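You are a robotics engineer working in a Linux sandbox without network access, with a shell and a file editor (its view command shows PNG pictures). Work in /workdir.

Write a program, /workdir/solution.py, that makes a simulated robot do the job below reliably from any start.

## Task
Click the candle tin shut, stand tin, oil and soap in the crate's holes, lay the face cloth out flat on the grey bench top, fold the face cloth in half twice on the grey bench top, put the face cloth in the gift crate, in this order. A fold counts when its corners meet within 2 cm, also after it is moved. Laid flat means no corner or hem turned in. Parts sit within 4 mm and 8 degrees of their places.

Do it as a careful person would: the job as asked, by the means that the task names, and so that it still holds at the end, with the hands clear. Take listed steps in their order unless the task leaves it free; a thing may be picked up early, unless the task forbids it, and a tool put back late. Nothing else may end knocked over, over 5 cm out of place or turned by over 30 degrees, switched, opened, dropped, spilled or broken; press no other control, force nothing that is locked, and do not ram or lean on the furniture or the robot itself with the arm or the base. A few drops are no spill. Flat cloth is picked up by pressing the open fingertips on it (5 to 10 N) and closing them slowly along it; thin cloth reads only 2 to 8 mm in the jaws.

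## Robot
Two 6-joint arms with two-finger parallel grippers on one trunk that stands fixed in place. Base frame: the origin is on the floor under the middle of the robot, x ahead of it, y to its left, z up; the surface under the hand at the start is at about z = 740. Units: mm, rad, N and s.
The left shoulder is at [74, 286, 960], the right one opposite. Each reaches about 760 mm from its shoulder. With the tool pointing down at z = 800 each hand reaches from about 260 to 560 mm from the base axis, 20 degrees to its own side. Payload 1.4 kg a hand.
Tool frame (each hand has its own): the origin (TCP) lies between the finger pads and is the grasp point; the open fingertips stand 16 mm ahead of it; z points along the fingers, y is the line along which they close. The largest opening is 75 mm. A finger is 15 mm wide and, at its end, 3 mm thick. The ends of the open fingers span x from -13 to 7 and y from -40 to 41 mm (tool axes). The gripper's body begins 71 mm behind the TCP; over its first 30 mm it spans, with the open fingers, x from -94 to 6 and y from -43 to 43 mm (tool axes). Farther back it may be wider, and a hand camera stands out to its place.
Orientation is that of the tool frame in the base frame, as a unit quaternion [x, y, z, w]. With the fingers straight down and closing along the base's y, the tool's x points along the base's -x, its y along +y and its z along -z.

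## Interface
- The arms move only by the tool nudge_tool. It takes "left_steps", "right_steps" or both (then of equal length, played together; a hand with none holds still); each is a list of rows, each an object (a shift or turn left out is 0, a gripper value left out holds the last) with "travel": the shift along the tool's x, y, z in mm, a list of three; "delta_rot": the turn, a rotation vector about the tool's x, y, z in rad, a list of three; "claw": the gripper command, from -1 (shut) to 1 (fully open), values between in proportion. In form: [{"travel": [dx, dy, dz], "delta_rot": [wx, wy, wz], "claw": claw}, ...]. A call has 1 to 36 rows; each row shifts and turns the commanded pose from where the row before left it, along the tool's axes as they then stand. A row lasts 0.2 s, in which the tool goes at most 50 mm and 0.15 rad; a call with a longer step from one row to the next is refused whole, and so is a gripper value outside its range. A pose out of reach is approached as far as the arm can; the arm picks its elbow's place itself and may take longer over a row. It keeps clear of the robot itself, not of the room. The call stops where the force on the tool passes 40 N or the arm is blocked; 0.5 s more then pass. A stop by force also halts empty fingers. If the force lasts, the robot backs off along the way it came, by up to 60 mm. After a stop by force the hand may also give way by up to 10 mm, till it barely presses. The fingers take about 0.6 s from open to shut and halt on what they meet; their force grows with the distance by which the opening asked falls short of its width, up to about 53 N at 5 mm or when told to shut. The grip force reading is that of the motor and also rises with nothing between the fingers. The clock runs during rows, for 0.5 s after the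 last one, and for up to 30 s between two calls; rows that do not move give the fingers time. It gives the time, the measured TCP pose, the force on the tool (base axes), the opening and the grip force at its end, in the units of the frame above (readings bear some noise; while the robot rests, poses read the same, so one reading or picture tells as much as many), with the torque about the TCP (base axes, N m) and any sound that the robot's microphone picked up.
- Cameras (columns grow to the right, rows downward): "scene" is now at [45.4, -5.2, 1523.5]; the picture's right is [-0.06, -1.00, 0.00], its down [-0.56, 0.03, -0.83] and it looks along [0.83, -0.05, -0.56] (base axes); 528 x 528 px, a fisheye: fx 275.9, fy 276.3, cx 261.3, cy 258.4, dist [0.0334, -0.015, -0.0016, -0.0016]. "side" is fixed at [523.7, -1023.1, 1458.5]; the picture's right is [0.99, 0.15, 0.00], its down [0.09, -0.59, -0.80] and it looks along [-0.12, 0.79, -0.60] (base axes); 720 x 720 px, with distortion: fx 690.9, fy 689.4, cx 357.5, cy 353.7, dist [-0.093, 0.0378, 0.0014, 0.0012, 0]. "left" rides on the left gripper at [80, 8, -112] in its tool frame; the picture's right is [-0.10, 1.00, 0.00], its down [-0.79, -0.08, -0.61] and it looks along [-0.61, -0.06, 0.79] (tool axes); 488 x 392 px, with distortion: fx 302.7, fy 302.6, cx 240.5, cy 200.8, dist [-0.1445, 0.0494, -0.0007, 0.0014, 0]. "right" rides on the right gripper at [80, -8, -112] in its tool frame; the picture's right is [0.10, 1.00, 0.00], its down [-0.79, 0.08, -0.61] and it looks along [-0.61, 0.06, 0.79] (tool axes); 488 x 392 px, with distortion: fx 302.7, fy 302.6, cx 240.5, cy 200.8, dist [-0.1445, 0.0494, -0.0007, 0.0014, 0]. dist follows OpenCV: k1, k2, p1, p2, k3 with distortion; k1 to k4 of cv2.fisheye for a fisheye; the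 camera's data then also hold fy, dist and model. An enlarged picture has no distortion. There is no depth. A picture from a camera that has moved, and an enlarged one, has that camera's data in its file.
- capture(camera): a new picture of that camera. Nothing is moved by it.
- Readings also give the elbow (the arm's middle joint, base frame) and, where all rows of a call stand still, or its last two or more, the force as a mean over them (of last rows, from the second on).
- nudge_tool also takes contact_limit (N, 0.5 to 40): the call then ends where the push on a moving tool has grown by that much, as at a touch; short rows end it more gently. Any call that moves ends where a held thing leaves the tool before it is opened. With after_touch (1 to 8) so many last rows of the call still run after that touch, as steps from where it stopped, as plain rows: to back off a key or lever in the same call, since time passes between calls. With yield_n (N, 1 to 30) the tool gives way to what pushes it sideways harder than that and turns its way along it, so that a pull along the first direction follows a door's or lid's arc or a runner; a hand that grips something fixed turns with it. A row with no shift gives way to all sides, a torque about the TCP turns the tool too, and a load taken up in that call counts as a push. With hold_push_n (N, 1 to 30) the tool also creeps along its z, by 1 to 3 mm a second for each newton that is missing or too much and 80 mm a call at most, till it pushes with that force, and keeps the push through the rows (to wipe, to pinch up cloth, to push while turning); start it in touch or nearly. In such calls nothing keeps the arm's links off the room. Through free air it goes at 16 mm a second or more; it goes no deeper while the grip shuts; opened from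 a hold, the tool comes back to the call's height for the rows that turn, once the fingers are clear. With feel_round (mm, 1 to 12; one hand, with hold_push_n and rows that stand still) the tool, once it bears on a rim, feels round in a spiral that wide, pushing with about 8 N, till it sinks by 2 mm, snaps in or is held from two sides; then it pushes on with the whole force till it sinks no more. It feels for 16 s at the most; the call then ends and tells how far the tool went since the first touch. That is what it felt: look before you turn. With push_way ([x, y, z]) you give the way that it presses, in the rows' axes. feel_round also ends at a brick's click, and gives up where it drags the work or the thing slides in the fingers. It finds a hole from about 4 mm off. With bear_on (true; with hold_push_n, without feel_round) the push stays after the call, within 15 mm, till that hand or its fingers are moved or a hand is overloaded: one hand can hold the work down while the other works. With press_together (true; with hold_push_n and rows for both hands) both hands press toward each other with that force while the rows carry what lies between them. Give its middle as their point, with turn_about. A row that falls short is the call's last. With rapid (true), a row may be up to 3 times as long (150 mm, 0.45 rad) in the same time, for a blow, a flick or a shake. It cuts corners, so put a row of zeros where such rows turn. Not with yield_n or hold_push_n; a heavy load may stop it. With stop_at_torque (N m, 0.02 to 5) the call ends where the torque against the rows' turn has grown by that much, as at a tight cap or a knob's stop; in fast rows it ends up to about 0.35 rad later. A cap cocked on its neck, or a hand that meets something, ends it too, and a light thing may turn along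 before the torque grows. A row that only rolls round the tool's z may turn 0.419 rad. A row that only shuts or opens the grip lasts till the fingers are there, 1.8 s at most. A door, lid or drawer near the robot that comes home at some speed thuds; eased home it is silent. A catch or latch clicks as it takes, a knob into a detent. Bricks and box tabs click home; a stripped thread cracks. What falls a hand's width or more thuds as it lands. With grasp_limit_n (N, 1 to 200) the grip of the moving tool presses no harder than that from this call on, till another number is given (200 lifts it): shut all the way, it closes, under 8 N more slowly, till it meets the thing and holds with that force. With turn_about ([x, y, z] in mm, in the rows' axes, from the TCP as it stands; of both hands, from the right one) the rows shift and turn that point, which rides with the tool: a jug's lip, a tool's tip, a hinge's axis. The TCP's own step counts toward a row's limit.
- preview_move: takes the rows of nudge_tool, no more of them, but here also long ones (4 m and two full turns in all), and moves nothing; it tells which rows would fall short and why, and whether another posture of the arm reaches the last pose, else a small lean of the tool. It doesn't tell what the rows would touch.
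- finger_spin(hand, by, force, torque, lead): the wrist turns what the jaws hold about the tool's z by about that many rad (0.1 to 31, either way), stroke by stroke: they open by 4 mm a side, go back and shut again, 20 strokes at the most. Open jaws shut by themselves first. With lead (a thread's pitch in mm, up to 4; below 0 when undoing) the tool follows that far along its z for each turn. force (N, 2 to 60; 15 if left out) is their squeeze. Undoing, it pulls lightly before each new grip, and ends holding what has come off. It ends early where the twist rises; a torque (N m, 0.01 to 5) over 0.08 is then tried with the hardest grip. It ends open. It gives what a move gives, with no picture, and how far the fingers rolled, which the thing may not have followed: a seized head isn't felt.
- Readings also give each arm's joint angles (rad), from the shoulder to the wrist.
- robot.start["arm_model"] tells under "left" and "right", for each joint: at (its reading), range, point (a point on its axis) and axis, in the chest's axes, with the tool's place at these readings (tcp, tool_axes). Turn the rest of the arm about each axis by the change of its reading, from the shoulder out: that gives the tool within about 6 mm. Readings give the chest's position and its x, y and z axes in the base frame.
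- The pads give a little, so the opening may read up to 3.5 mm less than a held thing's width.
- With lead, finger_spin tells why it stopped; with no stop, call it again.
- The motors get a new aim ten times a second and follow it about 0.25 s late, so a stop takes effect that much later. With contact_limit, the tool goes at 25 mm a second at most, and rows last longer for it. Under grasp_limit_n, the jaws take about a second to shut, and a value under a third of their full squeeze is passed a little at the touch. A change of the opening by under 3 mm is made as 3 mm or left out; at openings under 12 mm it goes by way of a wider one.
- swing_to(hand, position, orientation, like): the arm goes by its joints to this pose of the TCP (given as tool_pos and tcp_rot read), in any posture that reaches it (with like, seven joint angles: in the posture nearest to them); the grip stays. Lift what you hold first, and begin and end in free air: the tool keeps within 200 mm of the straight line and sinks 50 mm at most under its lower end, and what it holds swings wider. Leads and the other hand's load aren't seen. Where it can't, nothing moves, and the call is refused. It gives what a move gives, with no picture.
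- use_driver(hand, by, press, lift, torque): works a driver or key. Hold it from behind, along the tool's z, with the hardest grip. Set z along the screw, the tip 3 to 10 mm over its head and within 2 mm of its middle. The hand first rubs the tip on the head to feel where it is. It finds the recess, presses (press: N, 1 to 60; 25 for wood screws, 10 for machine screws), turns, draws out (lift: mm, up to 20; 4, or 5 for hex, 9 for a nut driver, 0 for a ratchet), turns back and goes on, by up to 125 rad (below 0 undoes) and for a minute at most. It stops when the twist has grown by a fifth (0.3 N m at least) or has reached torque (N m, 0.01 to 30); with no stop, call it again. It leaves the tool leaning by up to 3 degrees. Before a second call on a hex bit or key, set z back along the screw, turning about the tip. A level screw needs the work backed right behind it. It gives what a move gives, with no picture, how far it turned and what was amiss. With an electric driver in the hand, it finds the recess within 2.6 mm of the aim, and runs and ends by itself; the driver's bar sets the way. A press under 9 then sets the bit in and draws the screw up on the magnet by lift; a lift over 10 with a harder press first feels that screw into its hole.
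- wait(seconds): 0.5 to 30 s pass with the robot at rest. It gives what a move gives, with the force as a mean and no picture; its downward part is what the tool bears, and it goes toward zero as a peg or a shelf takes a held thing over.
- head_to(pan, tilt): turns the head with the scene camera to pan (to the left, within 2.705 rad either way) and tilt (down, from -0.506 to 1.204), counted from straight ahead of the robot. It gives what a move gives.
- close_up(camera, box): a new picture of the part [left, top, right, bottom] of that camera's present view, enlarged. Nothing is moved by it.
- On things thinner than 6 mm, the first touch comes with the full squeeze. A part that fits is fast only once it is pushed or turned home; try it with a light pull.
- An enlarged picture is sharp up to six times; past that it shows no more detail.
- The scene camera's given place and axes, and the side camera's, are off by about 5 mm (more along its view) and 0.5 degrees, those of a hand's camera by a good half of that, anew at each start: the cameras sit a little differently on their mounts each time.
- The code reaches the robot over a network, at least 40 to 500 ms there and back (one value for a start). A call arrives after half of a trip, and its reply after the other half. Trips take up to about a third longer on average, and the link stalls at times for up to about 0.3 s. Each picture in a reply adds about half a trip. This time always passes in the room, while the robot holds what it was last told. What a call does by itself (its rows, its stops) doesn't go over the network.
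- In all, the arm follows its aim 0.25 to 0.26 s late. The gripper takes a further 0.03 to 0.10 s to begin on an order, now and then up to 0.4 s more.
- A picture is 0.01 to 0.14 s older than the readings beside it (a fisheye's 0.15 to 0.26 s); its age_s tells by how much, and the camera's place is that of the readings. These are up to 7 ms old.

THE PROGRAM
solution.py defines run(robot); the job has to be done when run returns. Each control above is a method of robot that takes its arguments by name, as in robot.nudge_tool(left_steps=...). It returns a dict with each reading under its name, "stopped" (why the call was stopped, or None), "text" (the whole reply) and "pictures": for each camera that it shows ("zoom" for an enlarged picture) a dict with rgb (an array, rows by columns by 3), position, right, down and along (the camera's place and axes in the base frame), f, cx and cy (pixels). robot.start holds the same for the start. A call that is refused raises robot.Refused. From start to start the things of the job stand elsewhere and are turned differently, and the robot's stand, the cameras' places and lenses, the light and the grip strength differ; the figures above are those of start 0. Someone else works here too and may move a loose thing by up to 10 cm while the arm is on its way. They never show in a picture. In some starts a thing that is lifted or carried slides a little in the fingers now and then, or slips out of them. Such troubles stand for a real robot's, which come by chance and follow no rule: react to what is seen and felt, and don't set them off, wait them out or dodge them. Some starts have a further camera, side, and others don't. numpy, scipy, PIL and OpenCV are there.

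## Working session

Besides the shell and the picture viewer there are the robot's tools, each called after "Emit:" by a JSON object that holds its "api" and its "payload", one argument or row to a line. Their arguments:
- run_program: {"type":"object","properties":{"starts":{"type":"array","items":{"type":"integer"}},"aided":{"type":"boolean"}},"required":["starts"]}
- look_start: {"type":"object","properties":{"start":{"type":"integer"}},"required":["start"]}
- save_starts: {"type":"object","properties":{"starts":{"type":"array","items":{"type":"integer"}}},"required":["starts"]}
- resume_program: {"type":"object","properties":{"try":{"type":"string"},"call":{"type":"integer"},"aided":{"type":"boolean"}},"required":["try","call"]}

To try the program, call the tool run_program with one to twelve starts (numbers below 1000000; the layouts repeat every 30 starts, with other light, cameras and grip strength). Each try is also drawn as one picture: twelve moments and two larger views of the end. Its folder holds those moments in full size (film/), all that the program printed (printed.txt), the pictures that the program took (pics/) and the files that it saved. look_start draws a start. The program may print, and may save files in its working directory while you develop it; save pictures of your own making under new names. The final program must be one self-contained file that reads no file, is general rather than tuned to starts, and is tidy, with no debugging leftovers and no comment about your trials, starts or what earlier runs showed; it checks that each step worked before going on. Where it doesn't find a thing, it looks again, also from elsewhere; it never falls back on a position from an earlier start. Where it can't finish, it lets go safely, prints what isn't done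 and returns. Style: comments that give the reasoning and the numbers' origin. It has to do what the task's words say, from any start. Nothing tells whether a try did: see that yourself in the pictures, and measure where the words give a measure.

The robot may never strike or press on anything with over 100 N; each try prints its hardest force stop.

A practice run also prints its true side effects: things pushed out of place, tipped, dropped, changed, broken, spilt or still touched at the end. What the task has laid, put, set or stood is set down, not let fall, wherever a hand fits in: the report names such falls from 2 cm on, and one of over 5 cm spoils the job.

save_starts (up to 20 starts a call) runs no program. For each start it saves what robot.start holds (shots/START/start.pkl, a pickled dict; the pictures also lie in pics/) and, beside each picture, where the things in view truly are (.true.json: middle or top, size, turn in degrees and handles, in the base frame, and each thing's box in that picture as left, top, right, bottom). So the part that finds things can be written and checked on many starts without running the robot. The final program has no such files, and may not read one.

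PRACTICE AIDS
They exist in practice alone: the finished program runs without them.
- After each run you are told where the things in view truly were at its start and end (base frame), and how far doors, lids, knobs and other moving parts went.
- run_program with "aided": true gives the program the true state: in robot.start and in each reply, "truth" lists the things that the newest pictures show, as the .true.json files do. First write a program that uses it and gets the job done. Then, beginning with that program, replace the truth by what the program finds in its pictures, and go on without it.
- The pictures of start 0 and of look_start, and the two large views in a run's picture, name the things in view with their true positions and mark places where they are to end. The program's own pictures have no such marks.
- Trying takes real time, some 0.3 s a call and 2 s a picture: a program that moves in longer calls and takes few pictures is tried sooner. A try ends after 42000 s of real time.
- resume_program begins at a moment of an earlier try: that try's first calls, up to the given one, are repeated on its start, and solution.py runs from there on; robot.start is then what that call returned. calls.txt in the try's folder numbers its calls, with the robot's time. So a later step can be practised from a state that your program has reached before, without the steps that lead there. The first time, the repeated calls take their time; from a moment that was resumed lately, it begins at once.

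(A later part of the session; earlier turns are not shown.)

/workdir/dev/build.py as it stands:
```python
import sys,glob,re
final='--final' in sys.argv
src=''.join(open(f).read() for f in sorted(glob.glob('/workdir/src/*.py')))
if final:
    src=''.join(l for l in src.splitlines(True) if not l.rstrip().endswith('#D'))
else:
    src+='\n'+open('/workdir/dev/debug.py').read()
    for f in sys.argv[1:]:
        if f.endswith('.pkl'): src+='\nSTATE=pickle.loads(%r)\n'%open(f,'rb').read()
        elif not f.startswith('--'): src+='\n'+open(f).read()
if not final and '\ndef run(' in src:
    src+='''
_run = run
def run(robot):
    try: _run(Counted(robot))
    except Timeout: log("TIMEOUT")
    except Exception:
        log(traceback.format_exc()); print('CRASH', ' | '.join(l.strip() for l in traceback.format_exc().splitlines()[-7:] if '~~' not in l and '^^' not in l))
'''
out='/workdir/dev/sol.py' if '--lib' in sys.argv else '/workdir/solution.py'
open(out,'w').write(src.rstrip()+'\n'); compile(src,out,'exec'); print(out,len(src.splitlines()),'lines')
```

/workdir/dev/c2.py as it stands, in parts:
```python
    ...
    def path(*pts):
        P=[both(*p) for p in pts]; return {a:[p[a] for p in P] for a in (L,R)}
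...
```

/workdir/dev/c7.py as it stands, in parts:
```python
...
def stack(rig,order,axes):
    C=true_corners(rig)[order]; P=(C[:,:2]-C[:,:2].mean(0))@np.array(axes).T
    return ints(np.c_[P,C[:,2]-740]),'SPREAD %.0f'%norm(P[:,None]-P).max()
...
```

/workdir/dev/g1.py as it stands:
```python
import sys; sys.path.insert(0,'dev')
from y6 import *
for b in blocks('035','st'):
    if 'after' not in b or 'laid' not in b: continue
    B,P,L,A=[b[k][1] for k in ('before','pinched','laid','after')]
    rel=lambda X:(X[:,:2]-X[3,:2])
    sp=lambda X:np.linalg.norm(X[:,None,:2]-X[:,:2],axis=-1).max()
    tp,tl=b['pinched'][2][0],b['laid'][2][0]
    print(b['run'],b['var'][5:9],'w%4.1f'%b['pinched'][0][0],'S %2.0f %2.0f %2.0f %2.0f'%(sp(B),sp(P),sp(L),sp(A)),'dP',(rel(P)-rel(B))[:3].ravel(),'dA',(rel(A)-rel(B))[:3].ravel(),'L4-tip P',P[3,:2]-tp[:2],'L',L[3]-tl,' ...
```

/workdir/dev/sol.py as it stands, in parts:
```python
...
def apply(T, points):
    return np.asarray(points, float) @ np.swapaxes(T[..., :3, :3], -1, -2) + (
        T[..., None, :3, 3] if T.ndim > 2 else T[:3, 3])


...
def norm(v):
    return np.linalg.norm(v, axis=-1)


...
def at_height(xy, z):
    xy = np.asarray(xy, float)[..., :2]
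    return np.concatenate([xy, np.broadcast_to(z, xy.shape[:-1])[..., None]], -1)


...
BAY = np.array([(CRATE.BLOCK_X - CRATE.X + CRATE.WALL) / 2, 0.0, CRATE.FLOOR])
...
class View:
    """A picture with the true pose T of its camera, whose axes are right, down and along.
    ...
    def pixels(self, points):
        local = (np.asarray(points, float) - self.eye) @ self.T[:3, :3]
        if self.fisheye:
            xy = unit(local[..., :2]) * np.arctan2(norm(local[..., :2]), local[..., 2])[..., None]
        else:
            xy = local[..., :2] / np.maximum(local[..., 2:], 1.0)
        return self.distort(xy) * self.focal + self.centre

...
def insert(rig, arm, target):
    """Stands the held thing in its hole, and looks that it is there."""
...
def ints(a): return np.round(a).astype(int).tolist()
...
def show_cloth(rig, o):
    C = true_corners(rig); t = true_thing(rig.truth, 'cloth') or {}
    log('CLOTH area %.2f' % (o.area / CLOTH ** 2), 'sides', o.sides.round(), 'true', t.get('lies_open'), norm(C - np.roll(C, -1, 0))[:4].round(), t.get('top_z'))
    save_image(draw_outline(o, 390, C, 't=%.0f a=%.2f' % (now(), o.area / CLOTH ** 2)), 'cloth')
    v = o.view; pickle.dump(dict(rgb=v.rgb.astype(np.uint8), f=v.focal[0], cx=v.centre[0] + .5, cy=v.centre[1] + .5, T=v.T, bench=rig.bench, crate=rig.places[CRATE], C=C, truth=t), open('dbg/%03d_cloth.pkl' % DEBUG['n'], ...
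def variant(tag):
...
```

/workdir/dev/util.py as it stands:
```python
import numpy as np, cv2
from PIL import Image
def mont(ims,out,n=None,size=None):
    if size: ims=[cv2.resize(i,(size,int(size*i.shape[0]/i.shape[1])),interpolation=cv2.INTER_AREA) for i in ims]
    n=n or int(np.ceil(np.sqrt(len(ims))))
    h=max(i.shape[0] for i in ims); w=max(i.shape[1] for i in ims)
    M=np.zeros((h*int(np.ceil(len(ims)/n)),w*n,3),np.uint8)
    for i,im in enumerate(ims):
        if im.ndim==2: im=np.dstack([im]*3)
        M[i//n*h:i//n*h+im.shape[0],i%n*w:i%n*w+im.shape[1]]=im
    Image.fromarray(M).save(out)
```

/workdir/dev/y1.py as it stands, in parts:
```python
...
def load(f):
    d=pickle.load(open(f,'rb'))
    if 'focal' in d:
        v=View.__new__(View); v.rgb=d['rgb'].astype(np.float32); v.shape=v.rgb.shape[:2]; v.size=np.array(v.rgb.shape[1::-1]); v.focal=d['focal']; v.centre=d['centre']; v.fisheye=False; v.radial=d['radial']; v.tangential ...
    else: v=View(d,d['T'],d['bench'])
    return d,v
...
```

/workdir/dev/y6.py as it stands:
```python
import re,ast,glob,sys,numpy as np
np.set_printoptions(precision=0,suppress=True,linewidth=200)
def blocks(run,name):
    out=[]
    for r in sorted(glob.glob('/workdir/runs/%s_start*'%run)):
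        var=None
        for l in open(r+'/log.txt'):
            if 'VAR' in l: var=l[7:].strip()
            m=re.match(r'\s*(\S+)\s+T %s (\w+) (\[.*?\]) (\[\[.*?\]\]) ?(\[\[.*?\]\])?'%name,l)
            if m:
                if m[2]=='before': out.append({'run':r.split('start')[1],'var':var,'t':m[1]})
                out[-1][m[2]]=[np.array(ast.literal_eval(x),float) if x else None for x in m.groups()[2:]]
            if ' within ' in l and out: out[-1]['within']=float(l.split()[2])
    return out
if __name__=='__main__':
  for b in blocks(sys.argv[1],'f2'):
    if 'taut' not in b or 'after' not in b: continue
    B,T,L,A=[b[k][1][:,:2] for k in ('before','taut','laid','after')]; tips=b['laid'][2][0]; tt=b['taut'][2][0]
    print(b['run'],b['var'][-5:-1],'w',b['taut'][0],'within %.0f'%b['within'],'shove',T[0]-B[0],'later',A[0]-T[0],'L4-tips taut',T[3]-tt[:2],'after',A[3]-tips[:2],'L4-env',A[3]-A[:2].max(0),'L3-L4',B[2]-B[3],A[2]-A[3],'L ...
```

View /workdir/runs/035_start48/film.png

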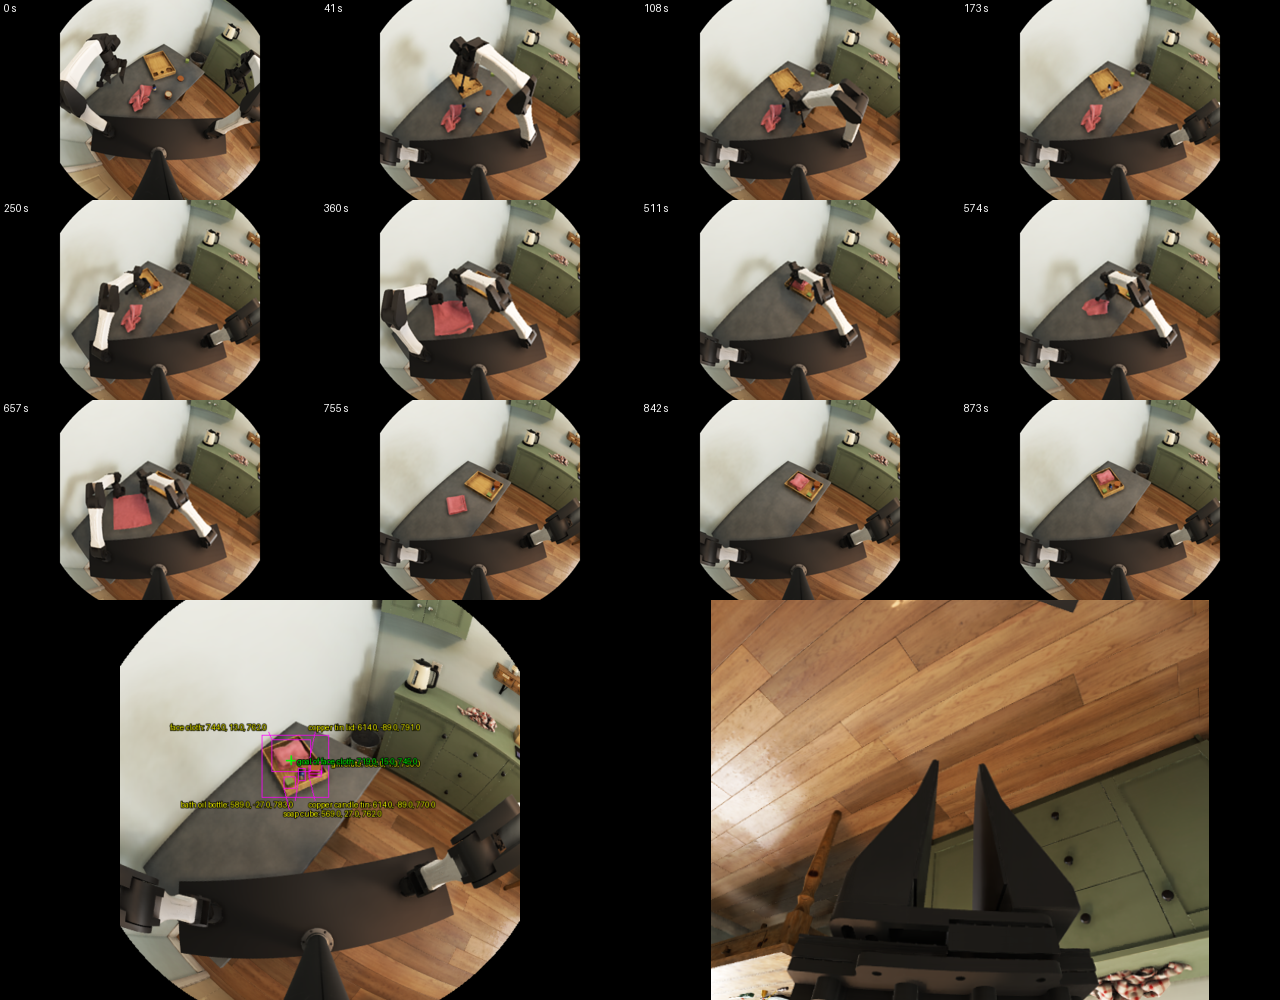

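```bash
cd /workdir && sed -i "/ within /d" dev/y6.py && python3 dev/g1.py
```

```text
38 0 0. w15.1 S 14 14 20 18 dP [ 1. -4. -1. -4.  0. -2.] dA [-18.  -7.  -2.  -5.   5.  -6.] L4-tip P [69. 66.] L [70. 62. 19.] zL [17. 22. 32. 40.] zA [ 3.  5. 15. 19.]
38 1 12 w15.7 S 17 17 26 30 dP [-1.  1. -1.  0. -1. -1.] dA [ -7. -12.  -1.  -3.   4.  -4.] L4-tip P [74. 59.] L [65. 68. -8.] zL [ 3.  5. 14. 17.] zA [ 3.  5. 13. 16.]
38 0 12 w15.1 S 14 14 38 41 dP [0. 3. 0. 2. 1. 3.] dA [  8. -33.  10. -29.   9. -11.] L4-tip P [77. 56.] L [85. 43. 10.] zL [13. 25. 25. 32.] zA [ 3.  6.  3. 14.]
39 0 12 w14.2 S 13 13 14 14 dP [ 2.  1.  1.  0.  1. -1.] dA [ 8. -5.  2. -3.  3. -7.] L4-tip P [75. 62.] L [64. 69. -4.] zL [ 3.  9. 15. 21.] zA [ 3.  9. 15. 22.]
39 1 0. w16.9 S 14 15 15 14 dP [2. 3. 1. 2. 1. 2.] dA [-2.  0.  3.  0.  0.  2.] L4-tip P [69. 62.] L [58. 74. -6.] zL [ 4.  9. 16. 20.] zA [ 4.  9. 16. 20.]
39 2 0. w15.1 S 14 17 16 16 dP [4. 3. 3. 1. 3. 1.] dA [ 0.  0.  1.  0.  2. -2.] L4-tip P [60. 69.] L [57. 73. -4.] zL [ 3.  8. 17. 20.] zA [ 3.  8. 16. 20.]
41 0 0. w16.3 S 25 26 24 24 dP [-1.  2.  0. -1.  2.  1.] dA [ -2. -13. -11.   0.   6.  -9.] L4-tip P [75. 60.] L [75. 61.  1.] zL [ 3.  8. 12. 23.] zA [ 3.  9. 12. 23.]
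41 1 12 w17.0 S 25 21 24 23 dP [-1.  6. -1.  6. -1.  6.] dA [ 0. 10.  8. -5.  0.  1.] L4-tip P [77. 62.] L [65. 71.  0.] zL [ 3. 10. 10. 21.] zA [ 3. 10. 10. 23.]
41 2 0. w17.4 S 23 18 16 19 dP [-2.  5. -3.  4. -2.  3.] dA [-3. -1. -5.  0.  0.  1.] L4-tip P [75. 63.] L [71. 66.  2.] zL [ 3. 10. 11. 22.] zA [ 3. 10. 11. 22.]
41 0 0. w14.1 S 26 25 26 27 dP [ 0.  2. -1.  1.  0.  1.] dA [-5. -6.  0. -3.  5. -9.] L4-tip P [73. 64.] L [71. 66. -4.] zL [ 3. 10. 16. 18.] zA [ 3.  9. 16. 18.]
41 1 12 w16.3 S 27 24 20 23 dP [ 0.  6. -2.  3. -2.  3.] dA [ 9.  3. -3. 10.  0.  2.] L4-tip P [70. 73.] L [63. 79.  1.] zL [ 3. 10. 20. 20.] zA [ 4. 10. 19. 20.]
41 2 0. w14.4 S 23 21 28 31 dP [ 0.  4. -1.  3.  0.  2.] dA [ 3.  0.  8. -7.  2. -3.] L4-tip P [68. 64.] L [62. 72.  1.] zL [ 4. 11. 20. 19.] zA [ 4. 10. 18. 19.]
45 0 12 w15.0 S 20 18 39 28 dP [-2. -1. -2.  0. -1.  0.] dA [ -3. -19.  -1. -11.   5. -10.] L4-tip P [70. 68.] L [ 56.  72. -10.] zL [ 3. 10. 13. 16.] zA [ 3.  4. 11. 15.]
45 1 0. w16.9 S 28 22 25 23 dP [ 0.  8. -2.  2. -2.  3.] dA [-2. 10. -1.  1.  0.  0.] L4-tip P [73. 64.] L [61. 73. -8.] zL [ 3.  6. 15. 17.] zA [ 3.  6. 15. 18.]
45 2 12 w16.3 S 22 21 25 21 dP [0. 3. 1. 3. 0. 3.] dA [ 1. -2. -2.  4.  1.  1.] L4-tip P [67. 49.] L [56. 62. -9.] zL [ 3.  8. 14. 17.] zA [ 3.  7. 14. 18.]
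45 0 12 w14.2 S  9 13  9  9 dP [2. 9. 2. 7. 1. 2.] dA [-1.  1.  1. -5.  1. -4.] L4-tip P [77. 57.] L [83. 46. -5.] zL [ 3.  8. 16. 20.] zA [ 3.  8. 15. 20.]
45 1 12 w19.2 S 10  9  8  9 dP [-2.  3. -3.  2. -1.  2.] dA [-5.  1. -4.  0.  1. -2.] L4-tip P [84. 54.] L [80. 58. -3.] zL [ 3.  7. 16. 20.] zA [ 3.  7. 15. 20.]
45 2 0. w14.8 S  9 11 16 16 dP [1. 6. 1. 5. 1. 6.] dA [ 0. 11.  4.  4.  4.  3.] L4-tip P [85. 53.] L [82. 59.  3.] zL [ 3. 10. 18. 23.] zA [ 3. 10. 17. 22.]
46 0 0. w15.1 S 19 18 23 25 dP [-1.  0. -2. -1. -1.  0.] dA [ -6.  -4.   1. -10.   4. -11.] L4-tip P [62. 77.] L [68. 73.  3.] zL [ 3.  9. 15. 25.] zA [ 3.  9. 15. 24.]
46 1 0. w16.9 S 24 20 33 32 dP [ 0.  4. -2.  4. -2.  3.] dA [ 9. -3.  8. -3.  3.  1.] L4-tip P [66. 66.] L [40. 78.  0.] zL [ 3.  9. 14. 23.] zA [ 3.  9. 13. 23.]
46 0 0. w13.8 S 16 14 17 17 dP [-3.  2. -2.  1. -2.  1.] dA [-5. -3. -1. -5.  2. -6.] L4-tip P [66. 73.] L [67. 71.  1.] zL [ 3. 11. 17. 26.] zA [ 3. 11. 18. 25.]
46 1 12 w15.6 S 16 16 19 19 dP [2. 5. 0. 5. 1. 2.] dA [6. 2. 3. 2. 4. 2.] L4-tip P [69. 65.] L [60. 75.  4.] zL [ 3. 11. 18. 24.] zA [ 3. 11. 17. 25.]
46 2 0. w16.4 S 19 18 22 20 dP [ 0.  4. -2.  4. -1.  3.] dA [ 2. -2.  0.  1.  1. -2.] L4-tip P [66. 67.] L [50. 71.  1.] zL [ 3. 11. 17. 24.] zA [ 3. 11. 17. 25.]
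46 0 0. w14.3 S 18 14 16 16 dP [-3.  1. -4.  1. -3.  0.] dA [-5.  1. -4. -4.  2. -7.] L4-tip P [67. 68.] L [72. 65. -4.] zL [ 3.  8. 13. 20.] zA [ 3.  7. 13. 21.]
48 0 0. w13.3 S 20 23 39 37 dP [ 3. -2.  2. -2.  1. -2.] dA [ -7. -27.  15.  -9.   6.  -7.] L4-tip P [71. 64.] L [51. 78.  5.] zL [ 3. 19. 24. 27.] zA [ 3. 12. 19. 25.]
48 0 12 w14.4 S 23 23 37 45 dP [ 1.  0.  0.  1.  1. -1.] dA [-31. -31. -20. -10.   4.  -4.] L4-tip P [69. 59.] L [ 68.  56. -13.] zL [ 3.  3.  8. 15.] zA [ 3.  3.  7. 12.]
53 0 12 w15.1 S 16 15 32 32 dP [ 0. -1. -1. -2. -1. -1.] dA [ -7. -27.   3. -13.   7.  -6.] L4-tip P [75. 63.] L [54. 74.  4.] zL [ 3. 12. 25. 27.] zA [ 3.  6. 20. 26.]
53 0 0. w13.7 S 15 15 21 18 dP [ 0.  0.  0. -1.  1.  0.] dA [-6. -3.  3. -5.  7. -6.] L4-tip P [69. 61.] L [66. 68. -2.] zL [ 3. 12. 18. 23.] zA [ 3. 12. 18. 22.]
53 1 12 w16.6 S 18 18 19 19 dP [-3.  3. -3.  1. -3.  0.] dA [10. -7. -3.  0.  2. -3.] L4-tip P [74. 59.] L [60. 71. -3.] zL [ 3. 12. 19. 21.] zA [ 3. 11. 18. 22.]
53 2 12 w15.8 S 20 19 51 54 dP [ 0.  2.  1.  2. -1.  0.] dA [-42.  -6.   5.   1.   1.  -1.] L4-tip P [68. 65.] L [ 48.  78. -10.] zL [ 3.  6. 14. 16.] zA [ 3.  6. 14. 15.]
57 0 12 w14.2 S 14 14 28 28 dP [-1.  1.  0.  1. -1.  0.] dA [ 14.  -5.  11. -10.   4.  -4.] L4-tip P [70. 64.] L [56. 69. -8.] zL [ 6. 12. 16. 20.] zA [ 5. 23. 25. 25.]
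65 0 0. w14.3 S 11 21 14 16 dP [-1. 15. -2. 14.  1. 15.] dA [ 7.  7.  2. -5.  7. -3.] L4-tip P [90. 44.] L [85. 49.  1.] zL [ 3.  9. 14. 23.] zA [ 3.  8. 13. 22.]
65 1 12 w17.0 S 16 18 23 24 dP [ 2. 10.  1.  7.  1.  5.] dA [  1.  -6.   9. -10.   3.  -4.] L4-tip P [82. 47.] L [82. 49. -5.] zL [ 3.  7. 12. 21.] zA [ 3.  7. 10. 21.]
```

```bash
cd /workdir && cat dev/s1.py; grep -h -E "T st|VAR" runs/034_*/log.txt | cut -c1-170 | head -30; ls runs/034_*/dbg | head -40; grep -h -E "T st (hung|pinched|before)|VAR3" runs/033_*/log.txt | cut -c1-170 | head -40
```

```text
def shot(rig,p,name,head=True):
    side_shot(rig,p,120,name)
    if head: show(rig.close_view(p,125),np.zeros((0,3)),'h_'+name)
def stow_trial(rig,axes,axis,offset,inset,trail,lay,press=3.,back=0.,home=(440,40),opening=75.,shots=True,lean=0.):
    C=true_corners(rig)[:,:2]; along,across=(-axes[::-1] if axis else -axes); corner=(C@axes.T).mean(0)@axes
    spot=corner+offset*along+inset*across
    start=standing(spot,bearing(trail[0]*along+trail[1]*across),TABLE+12)
    site=standing(spot+home-(corner+74*(along+across)),yaw_of(start))
    pinch=Pinch((0,0),(0,0),tilted_along(bearing(along)-yaw_of(start)),opening)
    plan=plan_carry(rig,start,[pinch],[(0,40),(10,130)],site[None],np.zeros(1),[r for r in lay if r])
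    arm,=plan.holds; log('TRIAL',axis,offset,inset,trail,lay,press,back)
    watch(rig,plan,'st',plan.start)
    rig.travel({arm:plan.down[arm][0],rig.other(arm):rig.other(arm).rest},opening)
    plan.pinch(); trace(rig,'pinched')
    if shots: shot(rig,fingertips(arm.T),'pinched')
    cuts=[plan.top]+[len(course(start,[(0,8),(0,40),(10,130)],site,[r for r in lay[:k] if r])[0]) for k,r in enumerate(lay) if not r]+[len(plan.frames)]
    for a,b in zip([0]+cuts,cuts):
        plan.follow(a,b); trace(rig,'hung' if b<cuts[-1] else 'laid')
        if shots: shot(rig,fingertips(arm.T)-25*UP,'lay')
    claws=[None]*3+[claw_for(w) for w in np.arange(arm.opening+6,80,6)]
    end=shifted(arm.T,back*site[:3,0])
    rig.play({arm:np.concatenate([[arm.T]*3,between(arm.T,end,len(claws)-3)])},claws,**(dict(hold_push_n=press,push_way=downward([arm])) if press else {}))
    trace(rig,'laid')
    if shots: shot(rig,fingertips(arm.T),'opened')
    rig.move({arm:[shifted(arm.T,30*UP),shifted(arm.T,95*UP)]},25); trace(rig,'after')
    shot(rig,at_height(home,TABLE+10),'after',False)
    C=true_corners(rig)[:,:2]; return norm(C[:,None]-C).max()
def run(robot):
    rig=restore(robot); rig.note(rig.robot.wait(seconds=.5)); DEBUG['side']=1; DEBUG['idx']=STATE['extra']['idx']; axes=STATE['extra']['axes']
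    if 'dry' in DEBUG: globals()['shot']=lambda *a:0
    for t in TRIALS:
        if stow_trial(rig,axes,**t)>30 and 'dry' not in DEBUG: break
 200.1   T st before [30.2] [[95, 61, -9], [93, 69, -3], [100, 54, 2], [92, 64, 10]] [[-360, -404, 233]]
 205.6   T st down [74.8] [[95, 61, -9], [93, 69, -3], [100, 54, 2], [92, 64, 10]] [[2, 2, 18]]
 213.0   T st pinched [14.5] [[79, 57, -9], [78, 65, -3], [82, 49, 2], [76, 50, 16]] [[2, 1, -3]]
 217.1   T st hung [13.8] [[108, 68, 57], [125, 65, 71], [132, 59, 84], [140, 58, 108]] [[91, -2, 130]]
 218.8   T st hung [13.8] [[107, 64, 4], [132, 61, 16], [133, 56, 27], [138, 59, 50]] [[87, 1, 77]]
 221.1   T st laid [13.8] [[90, 51, 3], [87, 57, 8], [83, 51, 14], [78, 52, 21]] [[7, 3, 20]]
 229.8   T st laid [74.0] [[104, 56, 3], [103, 59, 8], [102, 50, 15], [97, 54, 23]] [[4, 3, 12]]
 231.7   T st after [74.2] [[104, 56, 3], [103, 59, 9], [102, 50, 15], [98, 54, 21]] RES [[-1, 3], [-2, -6], [-6, -2]] SPREAD 9
 231.7   T st before [74.2] [[96, -64, -9], [99, -63, -3], [90, -63, 3], [94, -58, 9]] [[42, 36, 90]]
 236.5   T st down [74.2] [[96, -64, -9], [99, -63, -3], [90, -63, 3], [94, -58, 9]] [[1, 0, 20]]
 244.6   T st pinched [16.7] [[71, -66, -9], [74, -64, -3], [64, -62, 3], [65, -57, 11]] [[4, 6, -2]]
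 247.9   T st hung [16.2] [[96, -81, 67], [109, -80, 77], [113, -80, 108], [122, -74, 116]] [[87, 2, 128]]
 249.8   T st hung [16.2] [[98, -78, 14], [115, -78, 25], [125, -80, 57], [133, -74, 65]] [[93, -2, 82]]
 252.1   T st laid [15.9] [[68, -79, 3], [69, -78, 9], [64, -73, 15], [68, -64, 22]] [[6, 0, 18]]
 274.8   T st laid [75.0] [[85, -79, 3], [84, -79, 9], [78, -75, 15], [83, -67, 23]] [[-1, 0, 13]]
 276.7   T st after [75.0] [[86, -79, 3], [86, -80, 9], [80, -75, 15], [84, -68, 22]] RES [[0, -1], [-5, 4], [-2, 11]] SPREAD 12
001_s_pinched.jpg
002_h_pinched.jpg
003_s_lay.jpg
004_h_lay.jpg
005_s_lay.jpg
006_h_lay.jpg
007_s_lay.jpg
008_h_lay.jpg
009_s_opened.jpg
010_h_opened.jpg
011_s_after.jpg
012_s_pinched.jpg
013_h_pinched.jpg
014_s_lay.jpg
015_h_lay.jpg
016_s_lay.jpg
017_h_lay.jpg
018_s_lay.jpg
019_h_lay.jpg
020_s_opened.jpg
021_h_opened.jpg
022_s_after.jpg
 405.1 VAR3 {'axis': 0, 'inset': 72.0, 'press': 3.0, 'offset': 56.0} bay 0 along -45
 405.1   T st before [29.6] [[-92, -13, -9], [-88, -8, 0], [-78, -6, 4], [-72, -24, 9]] [[-54, -42, 93]]
 417.6   T st pinched [12.5] [[-81, -9, -8], [-70, -8, -1], [-54, -14, 2], [-55, -31, 16]] [[4, -2, -4]]
 422.1   T st hung [12.3] [[1, -28, 141], [-2, -15, 168], [9, -17, 189], [9, -28, 211]] [[67, 0, 193]]
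 269.3 VAR3 {'axis': 0, 'inset': 35.0, 'press': 0, 'offset': 56.0} bay 0 along -45
 269.3   T st before [29.9] [[-60, 13, -7], [-57, 22, 1], [-48, 13, 4], [-47, -7, 6]] [[564, 31, 228]]
 289.8   T st pinched [13.9] [[-45, -3, -9], [-41, 3, 2], [-33, -2, 4], [-31, -24, 18]] [[1, -3, -2]]
 294.2   T st hung [12.9] [[27, -7, 165], [25, 5, 176], [32, -1, 190], [36, -20, 211]] [[65, 1, 194]]
 316.2 VAR3 {'axis': 0, 'inset': 35.0, 'press': 3.0, 'offset': 68.0} bay 0 along -45
 316.2   T st before [60.0] [[-33, 31, -10], [-62, 44, -3], [-56, 37, 9], [-61, 15, 31]] [[596, -211, 234]]
 330.9   T st pinched [20.0] [[-17, 6, -11], [-50, 21, -4], [-42, 12, -2], [-41, -17, 1]] [[-6, 0, -2]]
 335.6   T st hung [19.2] [[58, -1, 163], [35, 0, 150], [32, 7, 172], [29, -19, 192]] [[62, -1, 193]]
 282.5 VAR3 {'axis': 0, 'inset': 72.0, 'press': 0, 'offset': 56.0} bay 0 along -45
 282.5   T st before [30.2] [[-88, -12, -8], [-84, 0, 0], [-77, 5, 5], [-81, -22, 4]] [[-52, -41, 94]]
 295.4   T st pinched [15.1] [[-71, -5, -9], [-61, 3, -1], [-53, 5, 4], [-71, -13, 17]] [[2, 1, -1]]
 299.1   T st hung [14.8] [[6, -26, 151], [6, -4, 167], [11, -4, 178], [-4, -23, 199]] [[65, -1, 189]]
 531.7 VAR3 {'axis': 1, 'inset': 35.0, 'press': 0, 'offset': 56.0} bay 5 along 45
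 531.7   T st before [44.4] [[-70, -21, -8], [-70, -21, -1], [-63, -13, 6], [-58, -22, 10]] [[-237, 670, 232]]
 545.6   T st pinched [15.1] [[-49, -14, -9], [-49, -14, -3], [-40, -10, 1], [-34, -18, 4]] [[4, -11, 5]]
 553.3   T st hung [14.5] [[28, 23, 163], [27, 15, 170], [31, 13, 189], [37, 5, 191]] [[68, 7, 198]]
 230.5 VAR3 {'axis': 0, 'inset': 72.0, 'press': 3.0, 'offset': 68.0} bay 0 along -45
 230.5   T st before [29.5] [[-105, -8, -9], [-103, -9, 2], [-91, -2, 3], [-91, -5, 11]] [[-107, -49, 92]]
 244.2   T st pinched [16.2] [[-95, -14, -9], [-89, -18, 2], [-77, -14, 4], [-74, -16, 9]] [[3, 3, -2]]
 248.5   T st hung [15.5] [[5, -58, 127], [-8, -45, 152], [-4, -29, 171], [-4, -29, 187]] [[66, -3, 191]]
 478.9 VAR3 {'axis': 1, 'inset': 72.0, 'press': 3.0, 'offset': 68.0} bay 5 along 45
 478.9   T st before [43.6] [[-101, -5, -9], [-103, -1, 2], [-95, 0, 6], [-87, -6, 11]] [[-189, 674, 233]]
 492.5   T st pinched [14.4] [[-83, -8, -8], [-85, -5, -1], [-78, -6, 4], [-67, -24, 11]] [[2, -12, 4]]
 501.0   T st hung [13.7] [[2, 36, 140], [-4, 42, 158], [-2, 38, 171], [10, 26, 173]] [[62, 16, 192]]
 536.8 VAR3 {'axis': 0, 'inset': 35.0, 'press': 0, 'offset': 56.0} bay 5 along -45
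 536.8   T st before [44.4] [[-64, 14, -9], [-61, 21, 5], [-51, 18, 7], [-42, 5, 11]] [[-223, 690, 232]]
 552.3   T st pinched [13.4] [[-43, -21, -9], [-39, -17, 4], [-29, -19, 6], [-25, -31, 18]] [[4, -22, 6]]
 561.0   T st hung [12.4] [[32, -11, 161], [30, 1, 183], [41, -5, 194], [47, -18, 207]] [[69, -4, 197]]
 228.1 VAR3 {'axis': 1, 'inset': 35.0, 'press': 3.0, 'offset': 56.0} bay 0 along 45
 228.1   T st before [29.8] [[-70, -18, -9], [-64, -16, 0], [-55, -14, 4], [-52, -26, 9]] [[-55, -67, 105]]
 253.5   T st pinched [14.1] [[-56, -9, -8], [-47, -4, 1], [-36, -1, 1], [-31, -10, -1]] [[2, -6, -4]]
 257.8   T st hung [13.8] [[29, 17, 146], [21, 7, 173], [31, 9, 186], [36, -1, 188]] [[66, -1, 193]]
 234.3 VAR3 {'axis': 1, 'inset': 72.0, 'press': 3.0, 'offset': 56.0} bay 0 along 45
 234.3   T st before [30.1] [[-89, 7, -9], [-89, 14, -2], [-87, 16, 3], [-80, 7, 8]] [[538, 65, 234]]
 248.8   T st pinched [15.0] [[-80, 3, -9], [-78, 7, -1], [-75, 8, 5], [-61, -3, 7]] [[-1, -3, -2]]
 252.5   T st hung [14.4] [[9, 30, 138], [5, 27, 157], [1, 28, 172], [12, 17, 183]] [[66, -1, 192]]
```

```bash
cd /workdir && cat dev/dm.py; python3 dev/dm.py '035_start*' q_down 0:60:2 8 240
```

```text
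# montage of debug pictures: dm.py run_dir [pattern] [first:last] [cols] [size]
import sys,glob; sys.path.insert(0,'/workdir/dev')
from util import *
a=sys.argv[1:]; pat=a[1] if len(a)>1 else ''
F=[f for d in a[0].split(',') for f in sorted(glob.glob(f'/workdir/runs/{d}/dbg/*.jpg')) if any(p in f.split('/')[-1] for p in pat.split(','))]
if len(a)>2: F=eval('F[%s]'%a[2]) if ':' in a[2] else [F[int(i)] for i in a[2].split(',')]
n=int(a[3]) if len(a)>3 else 4; size=int(a[4]) if len(a)>4 else 1560//n
print([f.split('/')[-1][:-4] for f in F])
mont([cv2.imread(f)[...,::-1] for f in F],'/workdir/dev/m1.png',n,size)
['100_q_down', '106_q_down', '129_q_down', '089_q_down', '095_q_down', '105_q_down', '111_q_down', '126_q_down', '132_q_down', '090_q_down', '096_q_down', '110_q_down', '116_q_down', '092_q_down', '106_q_down', '112_q_down', '128_q_down', '096_q_down', '111_q_down', '080_q_down', '096_q_down', '102_q_down', '102_q_down', '094_q_down', '100_q_down']
```

View /workdir/dev/m1.png

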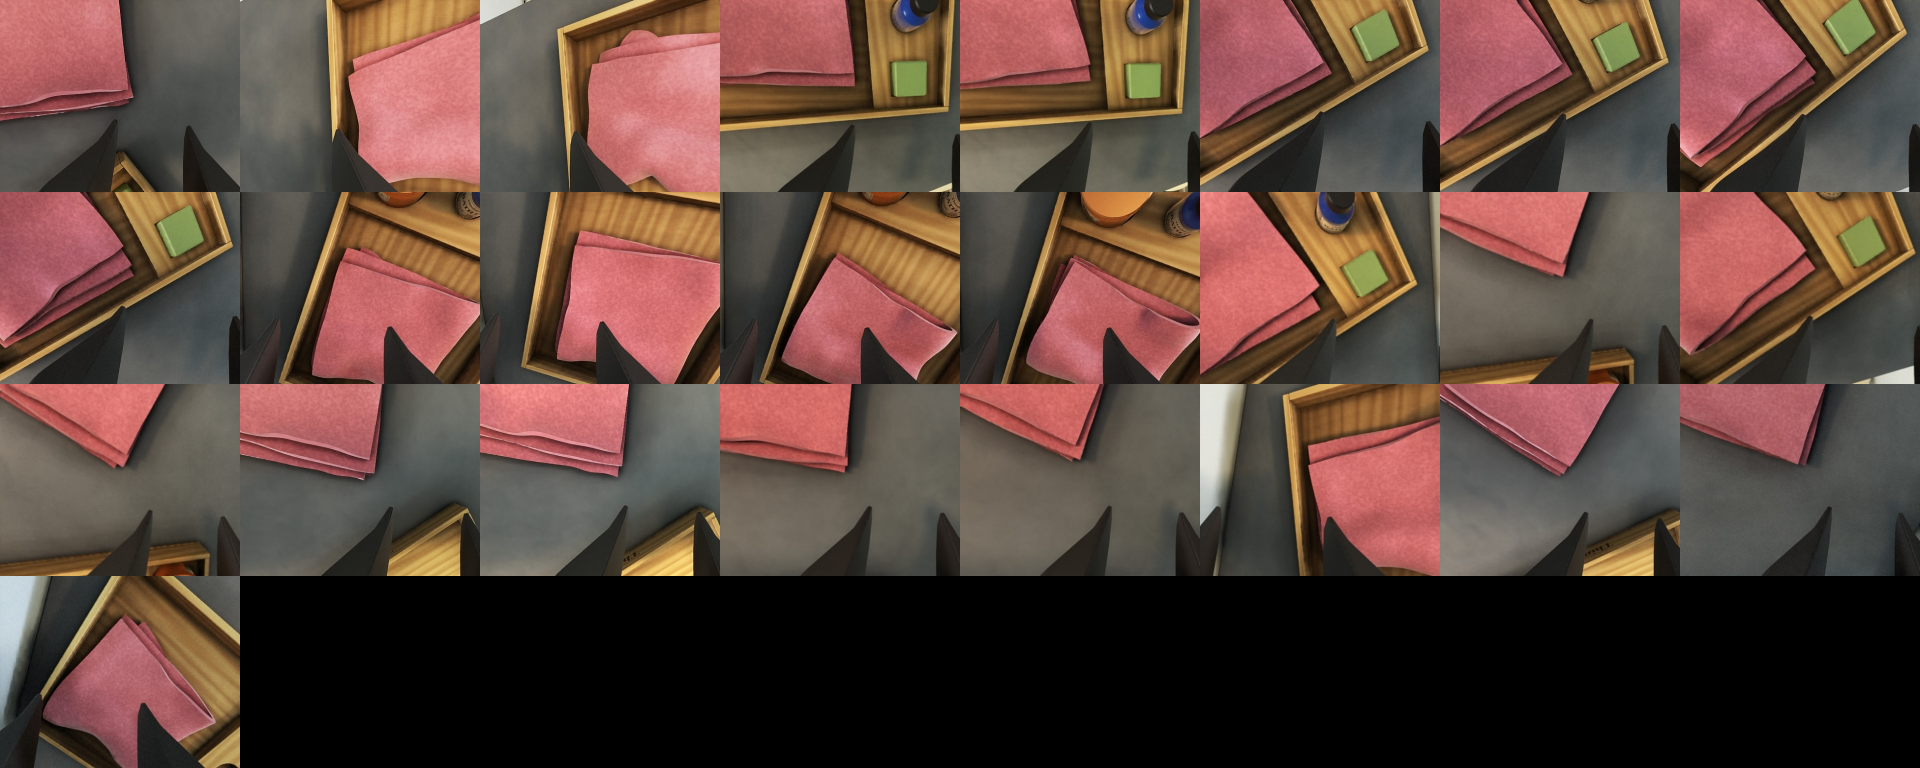

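```bash
cd /workdir && cat > dev/g2.py <<'E'
import sys,glob,pickle; sys.path.insert(0,'dev')
from sol import *
from util import mont
ims=[]
for f in sorted(glob.glob('runs/%s_start*/dbg/*q_down.pkl'%sys.argv[1])):
    d=pickle.load(open(f,'rb'))
    if d['stack'][3]<742: continue
    n=int(f.split('/')[-1][:3]); g=f.replace('%03d_q_down'%n,'%03d_cloth'%(n-1))
    c=pickle.load(open(g,'rb')); 
    v=View(dict(rgb=c['rgb'],f=c['f'],cx=c['cx'],cy=c['cy']),c['T'],c['bench'])
    C=d['C']; u,w=d['u'],d['w']; mid=apply(d['crate'],at_height(BAY[:2],0))
    g_=np.stack(np.meshgrid(np.arange(-125,125,.8),np.arange(125,-125,-.8)),-1)
    P=at_height(mid[:2]+g_[...,:1]*u+g_[...,1:]*w,765); px=v.pixels(P).astype(np.float32)
    im=cv2.remap(c['rgb'],px[...,0],px[...,1],cv2.INTER_LINEAR)
    ia,ib,ic,id_=d['idx']
    for k,i in enumerate([ic,ib,ia,id_]):
        q=(C[i,:2]-mid[:2]); p=(int((q@u+125)/.8),int((125-q@w)/.8)); cv2.putText(im,str(k+1),(p[0]-4,p[1]+4),0,.45,(0,0,255),1,cv2.LINE_AA)
    cv2.putText(im,'%s S%.0f %s'%(f.split('/')[1][9:],norm(C[:,None,:2]-C[:,:2]).max(),ints(d['extent'])),(3,305),0,.5,(255,255,0),1,cv2.LINE_AA); ims.append(im)
mont(ims,'dev/m1.png',7,270)
E
python3 dev/build.py --lib && python3 dev/g2.py 035
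```

```text
/workdir/dev/sol.py 2816 lines
```

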